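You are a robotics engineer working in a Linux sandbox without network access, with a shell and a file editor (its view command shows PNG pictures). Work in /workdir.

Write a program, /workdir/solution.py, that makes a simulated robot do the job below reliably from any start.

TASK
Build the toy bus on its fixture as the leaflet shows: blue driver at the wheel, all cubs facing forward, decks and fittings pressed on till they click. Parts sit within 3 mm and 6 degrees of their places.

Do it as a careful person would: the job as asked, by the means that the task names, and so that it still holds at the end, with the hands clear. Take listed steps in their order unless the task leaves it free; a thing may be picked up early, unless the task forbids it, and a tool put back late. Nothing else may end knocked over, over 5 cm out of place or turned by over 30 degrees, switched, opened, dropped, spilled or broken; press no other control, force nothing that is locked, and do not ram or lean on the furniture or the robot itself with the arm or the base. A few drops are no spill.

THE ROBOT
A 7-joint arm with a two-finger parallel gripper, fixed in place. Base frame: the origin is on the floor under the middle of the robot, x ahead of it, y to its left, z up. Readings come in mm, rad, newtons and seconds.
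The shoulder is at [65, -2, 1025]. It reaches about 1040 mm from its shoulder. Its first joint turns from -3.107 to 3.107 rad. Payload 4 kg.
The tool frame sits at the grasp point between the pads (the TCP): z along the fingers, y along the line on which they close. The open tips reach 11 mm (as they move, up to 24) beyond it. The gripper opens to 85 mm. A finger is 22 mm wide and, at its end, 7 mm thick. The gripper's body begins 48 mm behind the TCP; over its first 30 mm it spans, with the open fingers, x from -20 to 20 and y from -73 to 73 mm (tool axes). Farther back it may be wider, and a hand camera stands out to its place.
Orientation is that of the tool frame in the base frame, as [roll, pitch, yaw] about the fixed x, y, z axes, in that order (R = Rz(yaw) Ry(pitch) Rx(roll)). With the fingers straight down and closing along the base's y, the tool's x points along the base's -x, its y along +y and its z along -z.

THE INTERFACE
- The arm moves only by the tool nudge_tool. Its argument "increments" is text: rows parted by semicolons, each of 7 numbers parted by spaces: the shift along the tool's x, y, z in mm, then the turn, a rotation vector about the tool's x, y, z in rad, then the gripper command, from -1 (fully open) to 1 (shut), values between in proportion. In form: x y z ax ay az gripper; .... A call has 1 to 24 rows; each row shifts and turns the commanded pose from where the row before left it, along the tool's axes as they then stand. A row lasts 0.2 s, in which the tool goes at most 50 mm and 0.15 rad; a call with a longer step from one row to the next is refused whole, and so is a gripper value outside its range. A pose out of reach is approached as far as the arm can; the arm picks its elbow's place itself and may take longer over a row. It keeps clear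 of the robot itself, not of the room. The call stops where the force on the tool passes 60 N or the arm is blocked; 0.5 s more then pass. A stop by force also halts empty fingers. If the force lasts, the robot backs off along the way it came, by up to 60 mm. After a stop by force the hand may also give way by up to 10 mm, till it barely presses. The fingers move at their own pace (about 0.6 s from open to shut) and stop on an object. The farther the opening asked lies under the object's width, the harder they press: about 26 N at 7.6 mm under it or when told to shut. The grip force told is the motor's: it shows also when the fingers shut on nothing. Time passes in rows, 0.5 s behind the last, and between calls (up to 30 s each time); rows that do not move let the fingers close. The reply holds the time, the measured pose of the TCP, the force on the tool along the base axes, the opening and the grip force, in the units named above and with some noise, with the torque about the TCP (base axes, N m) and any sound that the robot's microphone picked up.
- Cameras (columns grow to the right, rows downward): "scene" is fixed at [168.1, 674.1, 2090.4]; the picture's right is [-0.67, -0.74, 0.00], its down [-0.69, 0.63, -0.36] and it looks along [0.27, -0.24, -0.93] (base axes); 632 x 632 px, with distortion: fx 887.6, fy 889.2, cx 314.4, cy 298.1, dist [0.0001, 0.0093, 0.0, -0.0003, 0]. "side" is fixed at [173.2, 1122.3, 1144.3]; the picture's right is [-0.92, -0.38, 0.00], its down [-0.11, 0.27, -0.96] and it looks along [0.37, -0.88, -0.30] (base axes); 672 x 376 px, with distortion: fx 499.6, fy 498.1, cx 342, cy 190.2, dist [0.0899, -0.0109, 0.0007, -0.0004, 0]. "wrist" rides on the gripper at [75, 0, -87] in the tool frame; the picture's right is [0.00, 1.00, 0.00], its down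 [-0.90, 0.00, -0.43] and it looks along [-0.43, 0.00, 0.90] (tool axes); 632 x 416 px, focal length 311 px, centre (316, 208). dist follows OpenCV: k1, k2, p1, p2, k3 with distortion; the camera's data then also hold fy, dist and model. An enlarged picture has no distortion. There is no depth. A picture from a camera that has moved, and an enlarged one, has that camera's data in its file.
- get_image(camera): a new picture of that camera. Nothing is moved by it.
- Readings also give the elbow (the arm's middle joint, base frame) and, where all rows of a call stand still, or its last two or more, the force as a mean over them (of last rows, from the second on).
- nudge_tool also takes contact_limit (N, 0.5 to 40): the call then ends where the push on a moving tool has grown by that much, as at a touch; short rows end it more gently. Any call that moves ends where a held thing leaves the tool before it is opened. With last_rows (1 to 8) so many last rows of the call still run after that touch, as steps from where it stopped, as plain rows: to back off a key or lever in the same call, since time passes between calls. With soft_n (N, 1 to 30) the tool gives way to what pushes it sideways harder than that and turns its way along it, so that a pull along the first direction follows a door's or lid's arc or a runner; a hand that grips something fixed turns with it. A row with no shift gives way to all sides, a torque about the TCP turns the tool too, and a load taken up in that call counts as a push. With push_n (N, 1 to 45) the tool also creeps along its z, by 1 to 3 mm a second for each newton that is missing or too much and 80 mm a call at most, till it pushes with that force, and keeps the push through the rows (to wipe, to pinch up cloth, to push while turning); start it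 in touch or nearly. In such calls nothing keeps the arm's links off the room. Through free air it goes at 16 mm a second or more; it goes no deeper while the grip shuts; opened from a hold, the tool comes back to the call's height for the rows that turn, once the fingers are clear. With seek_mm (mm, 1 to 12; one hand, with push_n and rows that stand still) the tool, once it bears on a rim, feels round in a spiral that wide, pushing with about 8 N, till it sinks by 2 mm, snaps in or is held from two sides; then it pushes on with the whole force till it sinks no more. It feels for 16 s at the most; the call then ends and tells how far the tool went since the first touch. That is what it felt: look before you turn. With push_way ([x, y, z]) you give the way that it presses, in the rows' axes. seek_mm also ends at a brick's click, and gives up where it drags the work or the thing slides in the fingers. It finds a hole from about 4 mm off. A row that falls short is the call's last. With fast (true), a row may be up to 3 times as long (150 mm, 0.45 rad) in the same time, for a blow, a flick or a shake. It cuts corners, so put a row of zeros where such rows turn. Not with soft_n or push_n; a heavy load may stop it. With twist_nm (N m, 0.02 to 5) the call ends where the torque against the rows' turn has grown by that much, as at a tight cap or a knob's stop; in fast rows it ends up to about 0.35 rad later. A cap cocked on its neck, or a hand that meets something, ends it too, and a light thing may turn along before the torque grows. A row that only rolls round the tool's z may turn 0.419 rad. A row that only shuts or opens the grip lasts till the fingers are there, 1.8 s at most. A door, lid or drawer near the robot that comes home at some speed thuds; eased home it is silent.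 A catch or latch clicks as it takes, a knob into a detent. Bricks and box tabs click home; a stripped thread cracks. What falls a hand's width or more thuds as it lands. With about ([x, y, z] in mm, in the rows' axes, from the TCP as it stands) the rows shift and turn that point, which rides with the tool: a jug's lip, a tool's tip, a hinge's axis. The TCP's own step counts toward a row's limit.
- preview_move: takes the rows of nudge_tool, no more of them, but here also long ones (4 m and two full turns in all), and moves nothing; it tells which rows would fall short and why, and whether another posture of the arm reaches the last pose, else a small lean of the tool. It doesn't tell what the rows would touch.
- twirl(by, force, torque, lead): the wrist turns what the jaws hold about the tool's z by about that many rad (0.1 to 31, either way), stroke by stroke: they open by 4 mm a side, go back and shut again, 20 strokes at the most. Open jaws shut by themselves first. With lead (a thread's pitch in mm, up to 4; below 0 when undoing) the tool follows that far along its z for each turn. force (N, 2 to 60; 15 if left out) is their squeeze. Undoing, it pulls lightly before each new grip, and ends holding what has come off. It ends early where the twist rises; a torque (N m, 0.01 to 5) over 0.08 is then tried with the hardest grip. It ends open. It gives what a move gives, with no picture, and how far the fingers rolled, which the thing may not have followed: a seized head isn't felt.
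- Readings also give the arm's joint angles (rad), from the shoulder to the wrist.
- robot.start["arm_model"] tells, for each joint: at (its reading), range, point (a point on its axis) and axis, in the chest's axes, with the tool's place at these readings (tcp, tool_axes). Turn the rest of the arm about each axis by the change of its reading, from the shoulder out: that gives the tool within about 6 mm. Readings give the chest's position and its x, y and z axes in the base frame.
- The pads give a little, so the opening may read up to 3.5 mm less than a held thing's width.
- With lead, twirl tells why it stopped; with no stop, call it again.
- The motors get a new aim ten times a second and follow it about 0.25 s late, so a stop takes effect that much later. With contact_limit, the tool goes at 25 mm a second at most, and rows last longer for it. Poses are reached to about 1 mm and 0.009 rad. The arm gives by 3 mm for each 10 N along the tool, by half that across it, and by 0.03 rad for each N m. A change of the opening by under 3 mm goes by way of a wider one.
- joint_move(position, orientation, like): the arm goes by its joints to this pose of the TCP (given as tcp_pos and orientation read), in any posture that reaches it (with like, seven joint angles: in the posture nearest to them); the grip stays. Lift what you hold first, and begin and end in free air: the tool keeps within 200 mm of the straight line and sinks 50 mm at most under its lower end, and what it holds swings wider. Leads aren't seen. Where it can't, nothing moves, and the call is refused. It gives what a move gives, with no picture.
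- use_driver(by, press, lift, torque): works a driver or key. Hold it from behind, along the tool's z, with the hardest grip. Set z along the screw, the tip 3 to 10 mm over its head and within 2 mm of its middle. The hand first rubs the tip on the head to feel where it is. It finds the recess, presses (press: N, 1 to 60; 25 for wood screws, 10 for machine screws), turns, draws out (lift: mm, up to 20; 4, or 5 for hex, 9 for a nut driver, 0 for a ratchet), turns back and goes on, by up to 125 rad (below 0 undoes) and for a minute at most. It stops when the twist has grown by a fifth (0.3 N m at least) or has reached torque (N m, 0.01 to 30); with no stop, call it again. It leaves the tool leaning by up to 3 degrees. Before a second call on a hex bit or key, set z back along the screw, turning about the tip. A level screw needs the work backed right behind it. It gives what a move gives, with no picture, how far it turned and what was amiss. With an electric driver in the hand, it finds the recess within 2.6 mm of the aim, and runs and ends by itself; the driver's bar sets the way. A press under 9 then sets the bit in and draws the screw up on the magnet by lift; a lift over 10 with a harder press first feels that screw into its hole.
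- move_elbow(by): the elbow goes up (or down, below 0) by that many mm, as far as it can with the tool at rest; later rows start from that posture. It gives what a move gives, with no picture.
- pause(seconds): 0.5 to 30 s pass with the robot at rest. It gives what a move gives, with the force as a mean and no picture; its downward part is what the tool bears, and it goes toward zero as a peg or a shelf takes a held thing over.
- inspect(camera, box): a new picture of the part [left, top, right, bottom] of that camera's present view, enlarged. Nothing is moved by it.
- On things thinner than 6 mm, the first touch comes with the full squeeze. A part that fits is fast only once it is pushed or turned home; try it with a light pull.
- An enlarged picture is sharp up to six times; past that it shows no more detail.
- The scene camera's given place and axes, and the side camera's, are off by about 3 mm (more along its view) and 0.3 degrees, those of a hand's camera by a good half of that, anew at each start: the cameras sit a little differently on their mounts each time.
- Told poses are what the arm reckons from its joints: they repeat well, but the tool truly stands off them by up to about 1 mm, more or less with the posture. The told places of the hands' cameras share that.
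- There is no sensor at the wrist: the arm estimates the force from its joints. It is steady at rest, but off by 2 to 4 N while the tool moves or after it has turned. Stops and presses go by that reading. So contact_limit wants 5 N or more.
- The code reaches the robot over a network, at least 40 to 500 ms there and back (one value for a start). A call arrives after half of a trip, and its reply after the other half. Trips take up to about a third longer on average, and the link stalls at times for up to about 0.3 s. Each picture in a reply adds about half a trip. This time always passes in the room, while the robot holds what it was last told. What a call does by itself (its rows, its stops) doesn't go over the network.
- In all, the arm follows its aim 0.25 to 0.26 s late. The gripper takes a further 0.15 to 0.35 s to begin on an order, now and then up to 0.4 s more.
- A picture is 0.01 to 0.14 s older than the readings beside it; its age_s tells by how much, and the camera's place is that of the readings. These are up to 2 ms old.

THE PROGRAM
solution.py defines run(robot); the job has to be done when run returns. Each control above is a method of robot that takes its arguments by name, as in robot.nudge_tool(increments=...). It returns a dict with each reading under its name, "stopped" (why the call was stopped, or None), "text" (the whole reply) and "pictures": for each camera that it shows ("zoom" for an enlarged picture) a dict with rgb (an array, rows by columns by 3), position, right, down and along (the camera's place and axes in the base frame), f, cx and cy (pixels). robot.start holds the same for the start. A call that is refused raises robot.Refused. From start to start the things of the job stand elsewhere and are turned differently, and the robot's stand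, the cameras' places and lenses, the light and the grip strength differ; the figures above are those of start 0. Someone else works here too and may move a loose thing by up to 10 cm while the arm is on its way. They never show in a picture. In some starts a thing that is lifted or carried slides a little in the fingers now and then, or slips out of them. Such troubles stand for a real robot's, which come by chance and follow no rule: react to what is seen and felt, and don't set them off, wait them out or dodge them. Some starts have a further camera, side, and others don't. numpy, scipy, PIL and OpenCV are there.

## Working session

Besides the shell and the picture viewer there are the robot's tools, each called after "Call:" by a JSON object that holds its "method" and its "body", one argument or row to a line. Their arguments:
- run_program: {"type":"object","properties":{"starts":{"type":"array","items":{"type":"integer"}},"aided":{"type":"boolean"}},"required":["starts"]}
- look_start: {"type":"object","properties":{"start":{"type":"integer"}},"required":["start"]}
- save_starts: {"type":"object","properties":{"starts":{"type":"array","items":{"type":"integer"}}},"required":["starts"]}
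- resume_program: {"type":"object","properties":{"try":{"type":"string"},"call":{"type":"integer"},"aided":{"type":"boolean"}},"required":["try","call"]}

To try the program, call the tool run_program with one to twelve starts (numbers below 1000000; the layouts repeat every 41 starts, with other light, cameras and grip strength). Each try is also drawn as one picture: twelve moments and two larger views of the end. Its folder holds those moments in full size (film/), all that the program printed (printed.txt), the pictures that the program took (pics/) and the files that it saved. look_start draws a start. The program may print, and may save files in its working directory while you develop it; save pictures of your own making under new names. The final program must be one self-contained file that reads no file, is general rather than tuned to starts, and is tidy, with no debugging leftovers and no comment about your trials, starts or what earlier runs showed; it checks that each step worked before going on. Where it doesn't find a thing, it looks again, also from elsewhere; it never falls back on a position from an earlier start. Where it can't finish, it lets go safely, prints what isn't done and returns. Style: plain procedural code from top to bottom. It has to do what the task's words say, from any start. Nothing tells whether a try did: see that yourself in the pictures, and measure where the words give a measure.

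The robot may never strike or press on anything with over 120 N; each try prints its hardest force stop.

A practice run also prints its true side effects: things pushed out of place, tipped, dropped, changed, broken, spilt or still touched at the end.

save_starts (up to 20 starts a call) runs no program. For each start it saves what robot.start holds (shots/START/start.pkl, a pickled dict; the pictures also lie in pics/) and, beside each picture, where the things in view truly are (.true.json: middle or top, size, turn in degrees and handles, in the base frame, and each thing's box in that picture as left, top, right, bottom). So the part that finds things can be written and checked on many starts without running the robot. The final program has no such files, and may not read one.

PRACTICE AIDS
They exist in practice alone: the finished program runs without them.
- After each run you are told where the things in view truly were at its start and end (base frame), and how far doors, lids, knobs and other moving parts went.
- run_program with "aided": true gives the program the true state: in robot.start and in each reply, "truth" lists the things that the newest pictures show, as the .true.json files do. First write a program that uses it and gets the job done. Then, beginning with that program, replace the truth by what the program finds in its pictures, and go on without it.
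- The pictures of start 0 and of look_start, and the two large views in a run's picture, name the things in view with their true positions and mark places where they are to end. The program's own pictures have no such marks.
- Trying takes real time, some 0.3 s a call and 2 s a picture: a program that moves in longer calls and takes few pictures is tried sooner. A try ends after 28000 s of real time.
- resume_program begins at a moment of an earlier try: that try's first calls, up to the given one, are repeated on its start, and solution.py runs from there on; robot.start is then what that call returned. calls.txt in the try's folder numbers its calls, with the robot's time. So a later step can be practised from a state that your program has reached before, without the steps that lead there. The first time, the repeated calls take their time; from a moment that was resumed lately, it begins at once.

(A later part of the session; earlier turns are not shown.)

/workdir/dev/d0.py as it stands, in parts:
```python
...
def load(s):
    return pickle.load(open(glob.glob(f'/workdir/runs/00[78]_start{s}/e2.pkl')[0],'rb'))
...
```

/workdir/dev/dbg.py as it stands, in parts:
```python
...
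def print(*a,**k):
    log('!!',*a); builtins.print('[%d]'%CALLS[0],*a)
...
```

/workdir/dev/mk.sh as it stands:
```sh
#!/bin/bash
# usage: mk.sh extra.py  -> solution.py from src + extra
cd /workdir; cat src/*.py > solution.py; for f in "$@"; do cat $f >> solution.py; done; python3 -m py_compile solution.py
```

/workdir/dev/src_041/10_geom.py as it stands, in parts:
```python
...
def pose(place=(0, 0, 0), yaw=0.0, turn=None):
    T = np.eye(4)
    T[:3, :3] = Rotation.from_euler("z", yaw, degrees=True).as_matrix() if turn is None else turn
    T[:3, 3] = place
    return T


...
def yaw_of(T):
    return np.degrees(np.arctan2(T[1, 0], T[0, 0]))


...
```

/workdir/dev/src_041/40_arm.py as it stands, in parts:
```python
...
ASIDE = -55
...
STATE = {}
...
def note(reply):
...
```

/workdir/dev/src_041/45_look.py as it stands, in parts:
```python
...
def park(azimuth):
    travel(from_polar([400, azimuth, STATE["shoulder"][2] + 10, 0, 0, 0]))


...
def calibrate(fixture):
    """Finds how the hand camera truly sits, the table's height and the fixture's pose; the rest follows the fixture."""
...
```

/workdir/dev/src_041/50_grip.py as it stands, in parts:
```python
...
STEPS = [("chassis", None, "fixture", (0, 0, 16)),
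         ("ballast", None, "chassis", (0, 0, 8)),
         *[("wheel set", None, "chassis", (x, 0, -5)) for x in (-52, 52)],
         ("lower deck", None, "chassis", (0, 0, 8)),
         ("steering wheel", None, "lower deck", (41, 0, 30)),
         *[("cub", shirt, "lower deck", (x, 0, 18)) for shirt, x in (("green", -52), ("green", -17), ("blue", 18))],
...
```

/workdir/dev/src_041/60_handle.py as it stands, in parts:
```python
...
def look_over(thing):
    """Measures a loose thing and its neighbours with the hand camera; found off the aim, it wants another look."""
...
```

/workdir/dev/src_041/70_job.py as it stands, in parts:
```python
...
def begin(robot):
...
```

```bash
cd /workdir && ls runs/036_start34/pics | grep png | awk -F_ '$1>170 && $1<216' | tr '\n' ' '; echo; awk '$1>160 && $1<200' runs/036_start34/calls.txt | tr '\n' ';'; cat > dev/r34.py <<'E'


def run(robot):
    import pickle
    now = robot.start

    class R:
        start = pickle.load(open('/workdir/shots/34/start.pkl', 'rb'))
        Refused = robot.Refused

        def __getattr__(self, name):
            return getattr(robot, name)
    begin(R())
    note(now)
    STATE["aimed"] = STATE["tool"]
    STATE["grip"] = float(np.clip(1 - STATE["width"] / 42.5, -1, 1))
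    fixture = dict(kind='fixture', T=pose((550, 190, 740), -90))
    deck = dict(kind='lower deck', T=pose((550, 436, 740), -122))
    STATE["things"] = [fixture, deck, dict(kind='leaflet', T=pose((2000, 0, 740)))]
    calibrate(fixture)
    STATE["things"].append(dict(kind='chassis', T=fixture['T'] @ pose((0, 0, 16)), built=STEPS[0]))
    for first in (deck['T'], pose((477.7, 462, 740), 57.7)):
        deck.update(T=first, measured=False)
        for _ in range(4):
            if not deck['measured']:
                try:
                    look_over(deck)
                except Setback as s:
                    print('Setback', s)
                    STATE['things'].append(deck)
                    break
                print(deck['T'][:3, 3].round(1), round(yaw_of(deck['T']), 1), deck['measured'])
        print()
    park(ASIDE)
E
dev/mk.sh dev/r34.py
```

```text
172_zoom.png 177_zoom.png 185_zoom.png 188_zoom.png 192_zoom.png 194_zoom.png 197_zoom.png 201_zoom.png 204_zoom.png 207_zoom.png 212_scene.png 
161 274.5 s inspect;162 279.0 s nudge_tool;163 279.1 s inspect;164 280.9 s move_elbow;165 281.9 s nudge_tool;166 282.0 s inspect;167 287.6 s nudge_tool;168 288.4 s nudge_tool;169 288.5 s inspect;170 290.9 s move_elbow;171 293.3 s nudge_tool;172 293.4 s inspect;173 298.8 s nudge_tool;174 299.6 s nudge_tool;175 299.7 s inspect;176 313.5 s move_elbow;177 319.1 s nudge_tool;178 320.5 s nudge_tool;179 320.6 s get_image;180 321.8 s nudge_tool;181 328.0 s nudge_tool;182 330.3 s nudge_tool;183 330.4 s inspect;184 331.5 s nudge_tool;185 335.1 s nudge_tool;186 336.3 s nudge_tool;187 337.5 s pause;188 337.6 s inspect;189 338.6 s nudge_tool;190 344.1 s nudge_tool;191 344.1 s inspect;192 347.6 s nudge_tool;193 349.9 s nudge_tool;194 351.1 s move_elbow;195 352.4 s nudge_tool;196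 352.6 s inspect;197 356.0 s nudge_tool;198 357.0 s nudge_tool;199 358.0 s nudge_tool;
```

Call:
{"method": "resume_program", "body": {
  "try": "036_start34",
  "call": 175
}}

```text
start 34: the program ran to its end; ended at 372 s after 36 calls; force stops 0; side effects: none; picture: runs/043_start34/film.png
truly, at the start (base frame, mm): bus chassis middle [356.0, 273.0, 750.0], turned -90.0 degrees; ballast weight middle [413.0, 471.0, 746.0], turned -76.0 degrees; wheel set middle [465.0, -14.0, 763.0], turned -90.0 degrees; wheel set middle [465.0, -76.0, 763.0], turned -90.0 degrees; windscreen middle [428.0, 210.0, 755.0], turned 101.0 degrees; blue driver cub middle [720.0, 328.0, 761.0], turned -37.0 degrees; green passenger cub middle [691.0, 272.0, 761.0], turned 104.0 degrees; green passenger cub middle [676.0, 98.0, 761.0], turned 0.0 degrees; orange passenger cub middle [553.0, -9.0, 761.0], turned 108.0 degrees; orange passenger cub middle [675.0, 34.0, 761.0], turned 151.0 degrees; orange passenger cub middle [701.0, -58.0, 761.0], turned -98.0 degrees; lower deck middle [550.0, 436.0, 759.0], turned -122.0 degrees; steering wheel middle [492.0, 294.0, 748.0], turned -31.0 degrees; deck pillar middle [595.0, 314.0, 765.0], turned -24.0 degrees; deck pillar middle [445.0, 115.0, 765.0], turned 121.0 degrees; deck pillar middle [674.0, 166.0, 765.0], turned 174.0 degrees
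truly, at the end (base frame, mm): bus chassis middle [550.0, 190.0, 766.0], turned -90.0 degrees; ballast weight middle [550.0, 191.0, 770.0], turned -90.0 degrees; wheel set middle [550.0, 243.0, 771.0], turned 90.0 degrees; wheel set middle [550.0, 138.0, 771.0], turned 90.0 degrees; windscreen middle [428.0, 210.0, 755.0], turned 101.0 degrees; blue driver cub middle [720.0, 328.0, 761.0], turned -37.0 degrees; green passenger cub middle [691.0, 272.0, 761.0], turned 104.0 degrees; green passenger cub middle [676.0, 98.0, 761.0], turned 0.0 degrees; orange passenger cub middle [553.0, -9.0, 761.0], turned 108.0 degrees; orange passenger cub middle [675.0, 34.0, 761.0], turned 151.0 degrees; orange passenger cub middle [701.0, -58.0, 761.0], turned -98.0 degrees; lower deck middle [461.0, 435.0, 759.0], turned -122.0 degrees; steering wheel middle [492.0, 294.0, 748.0], turned -31.0 degrees; deck pillar middle [595.0, 314.0, 765.0], turned -24.0 degrees; deck pillar middle [445.0, 115.0, 765.0], turned 121.0 degrees; deck pillar middle [674.0, 166.0, 765.0], turned 174.0 degrees
[460.6 434.6 741. ] -122.4 False
[460.8 434.6 741. ] -122.4 True

[478.9 463.1 740. ] 57.6 True
```

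```bash
cd /workdir && cp dev/final_041.py solution.py && md5sum solution.py runs/041_start80/solution.py
```

```text
6d4eb61649f50e6842b0d020cff6a95f  solution.py
6d4eb61649f50e6842b0d020cff6a95f  runs/041_start80/solution.py
```

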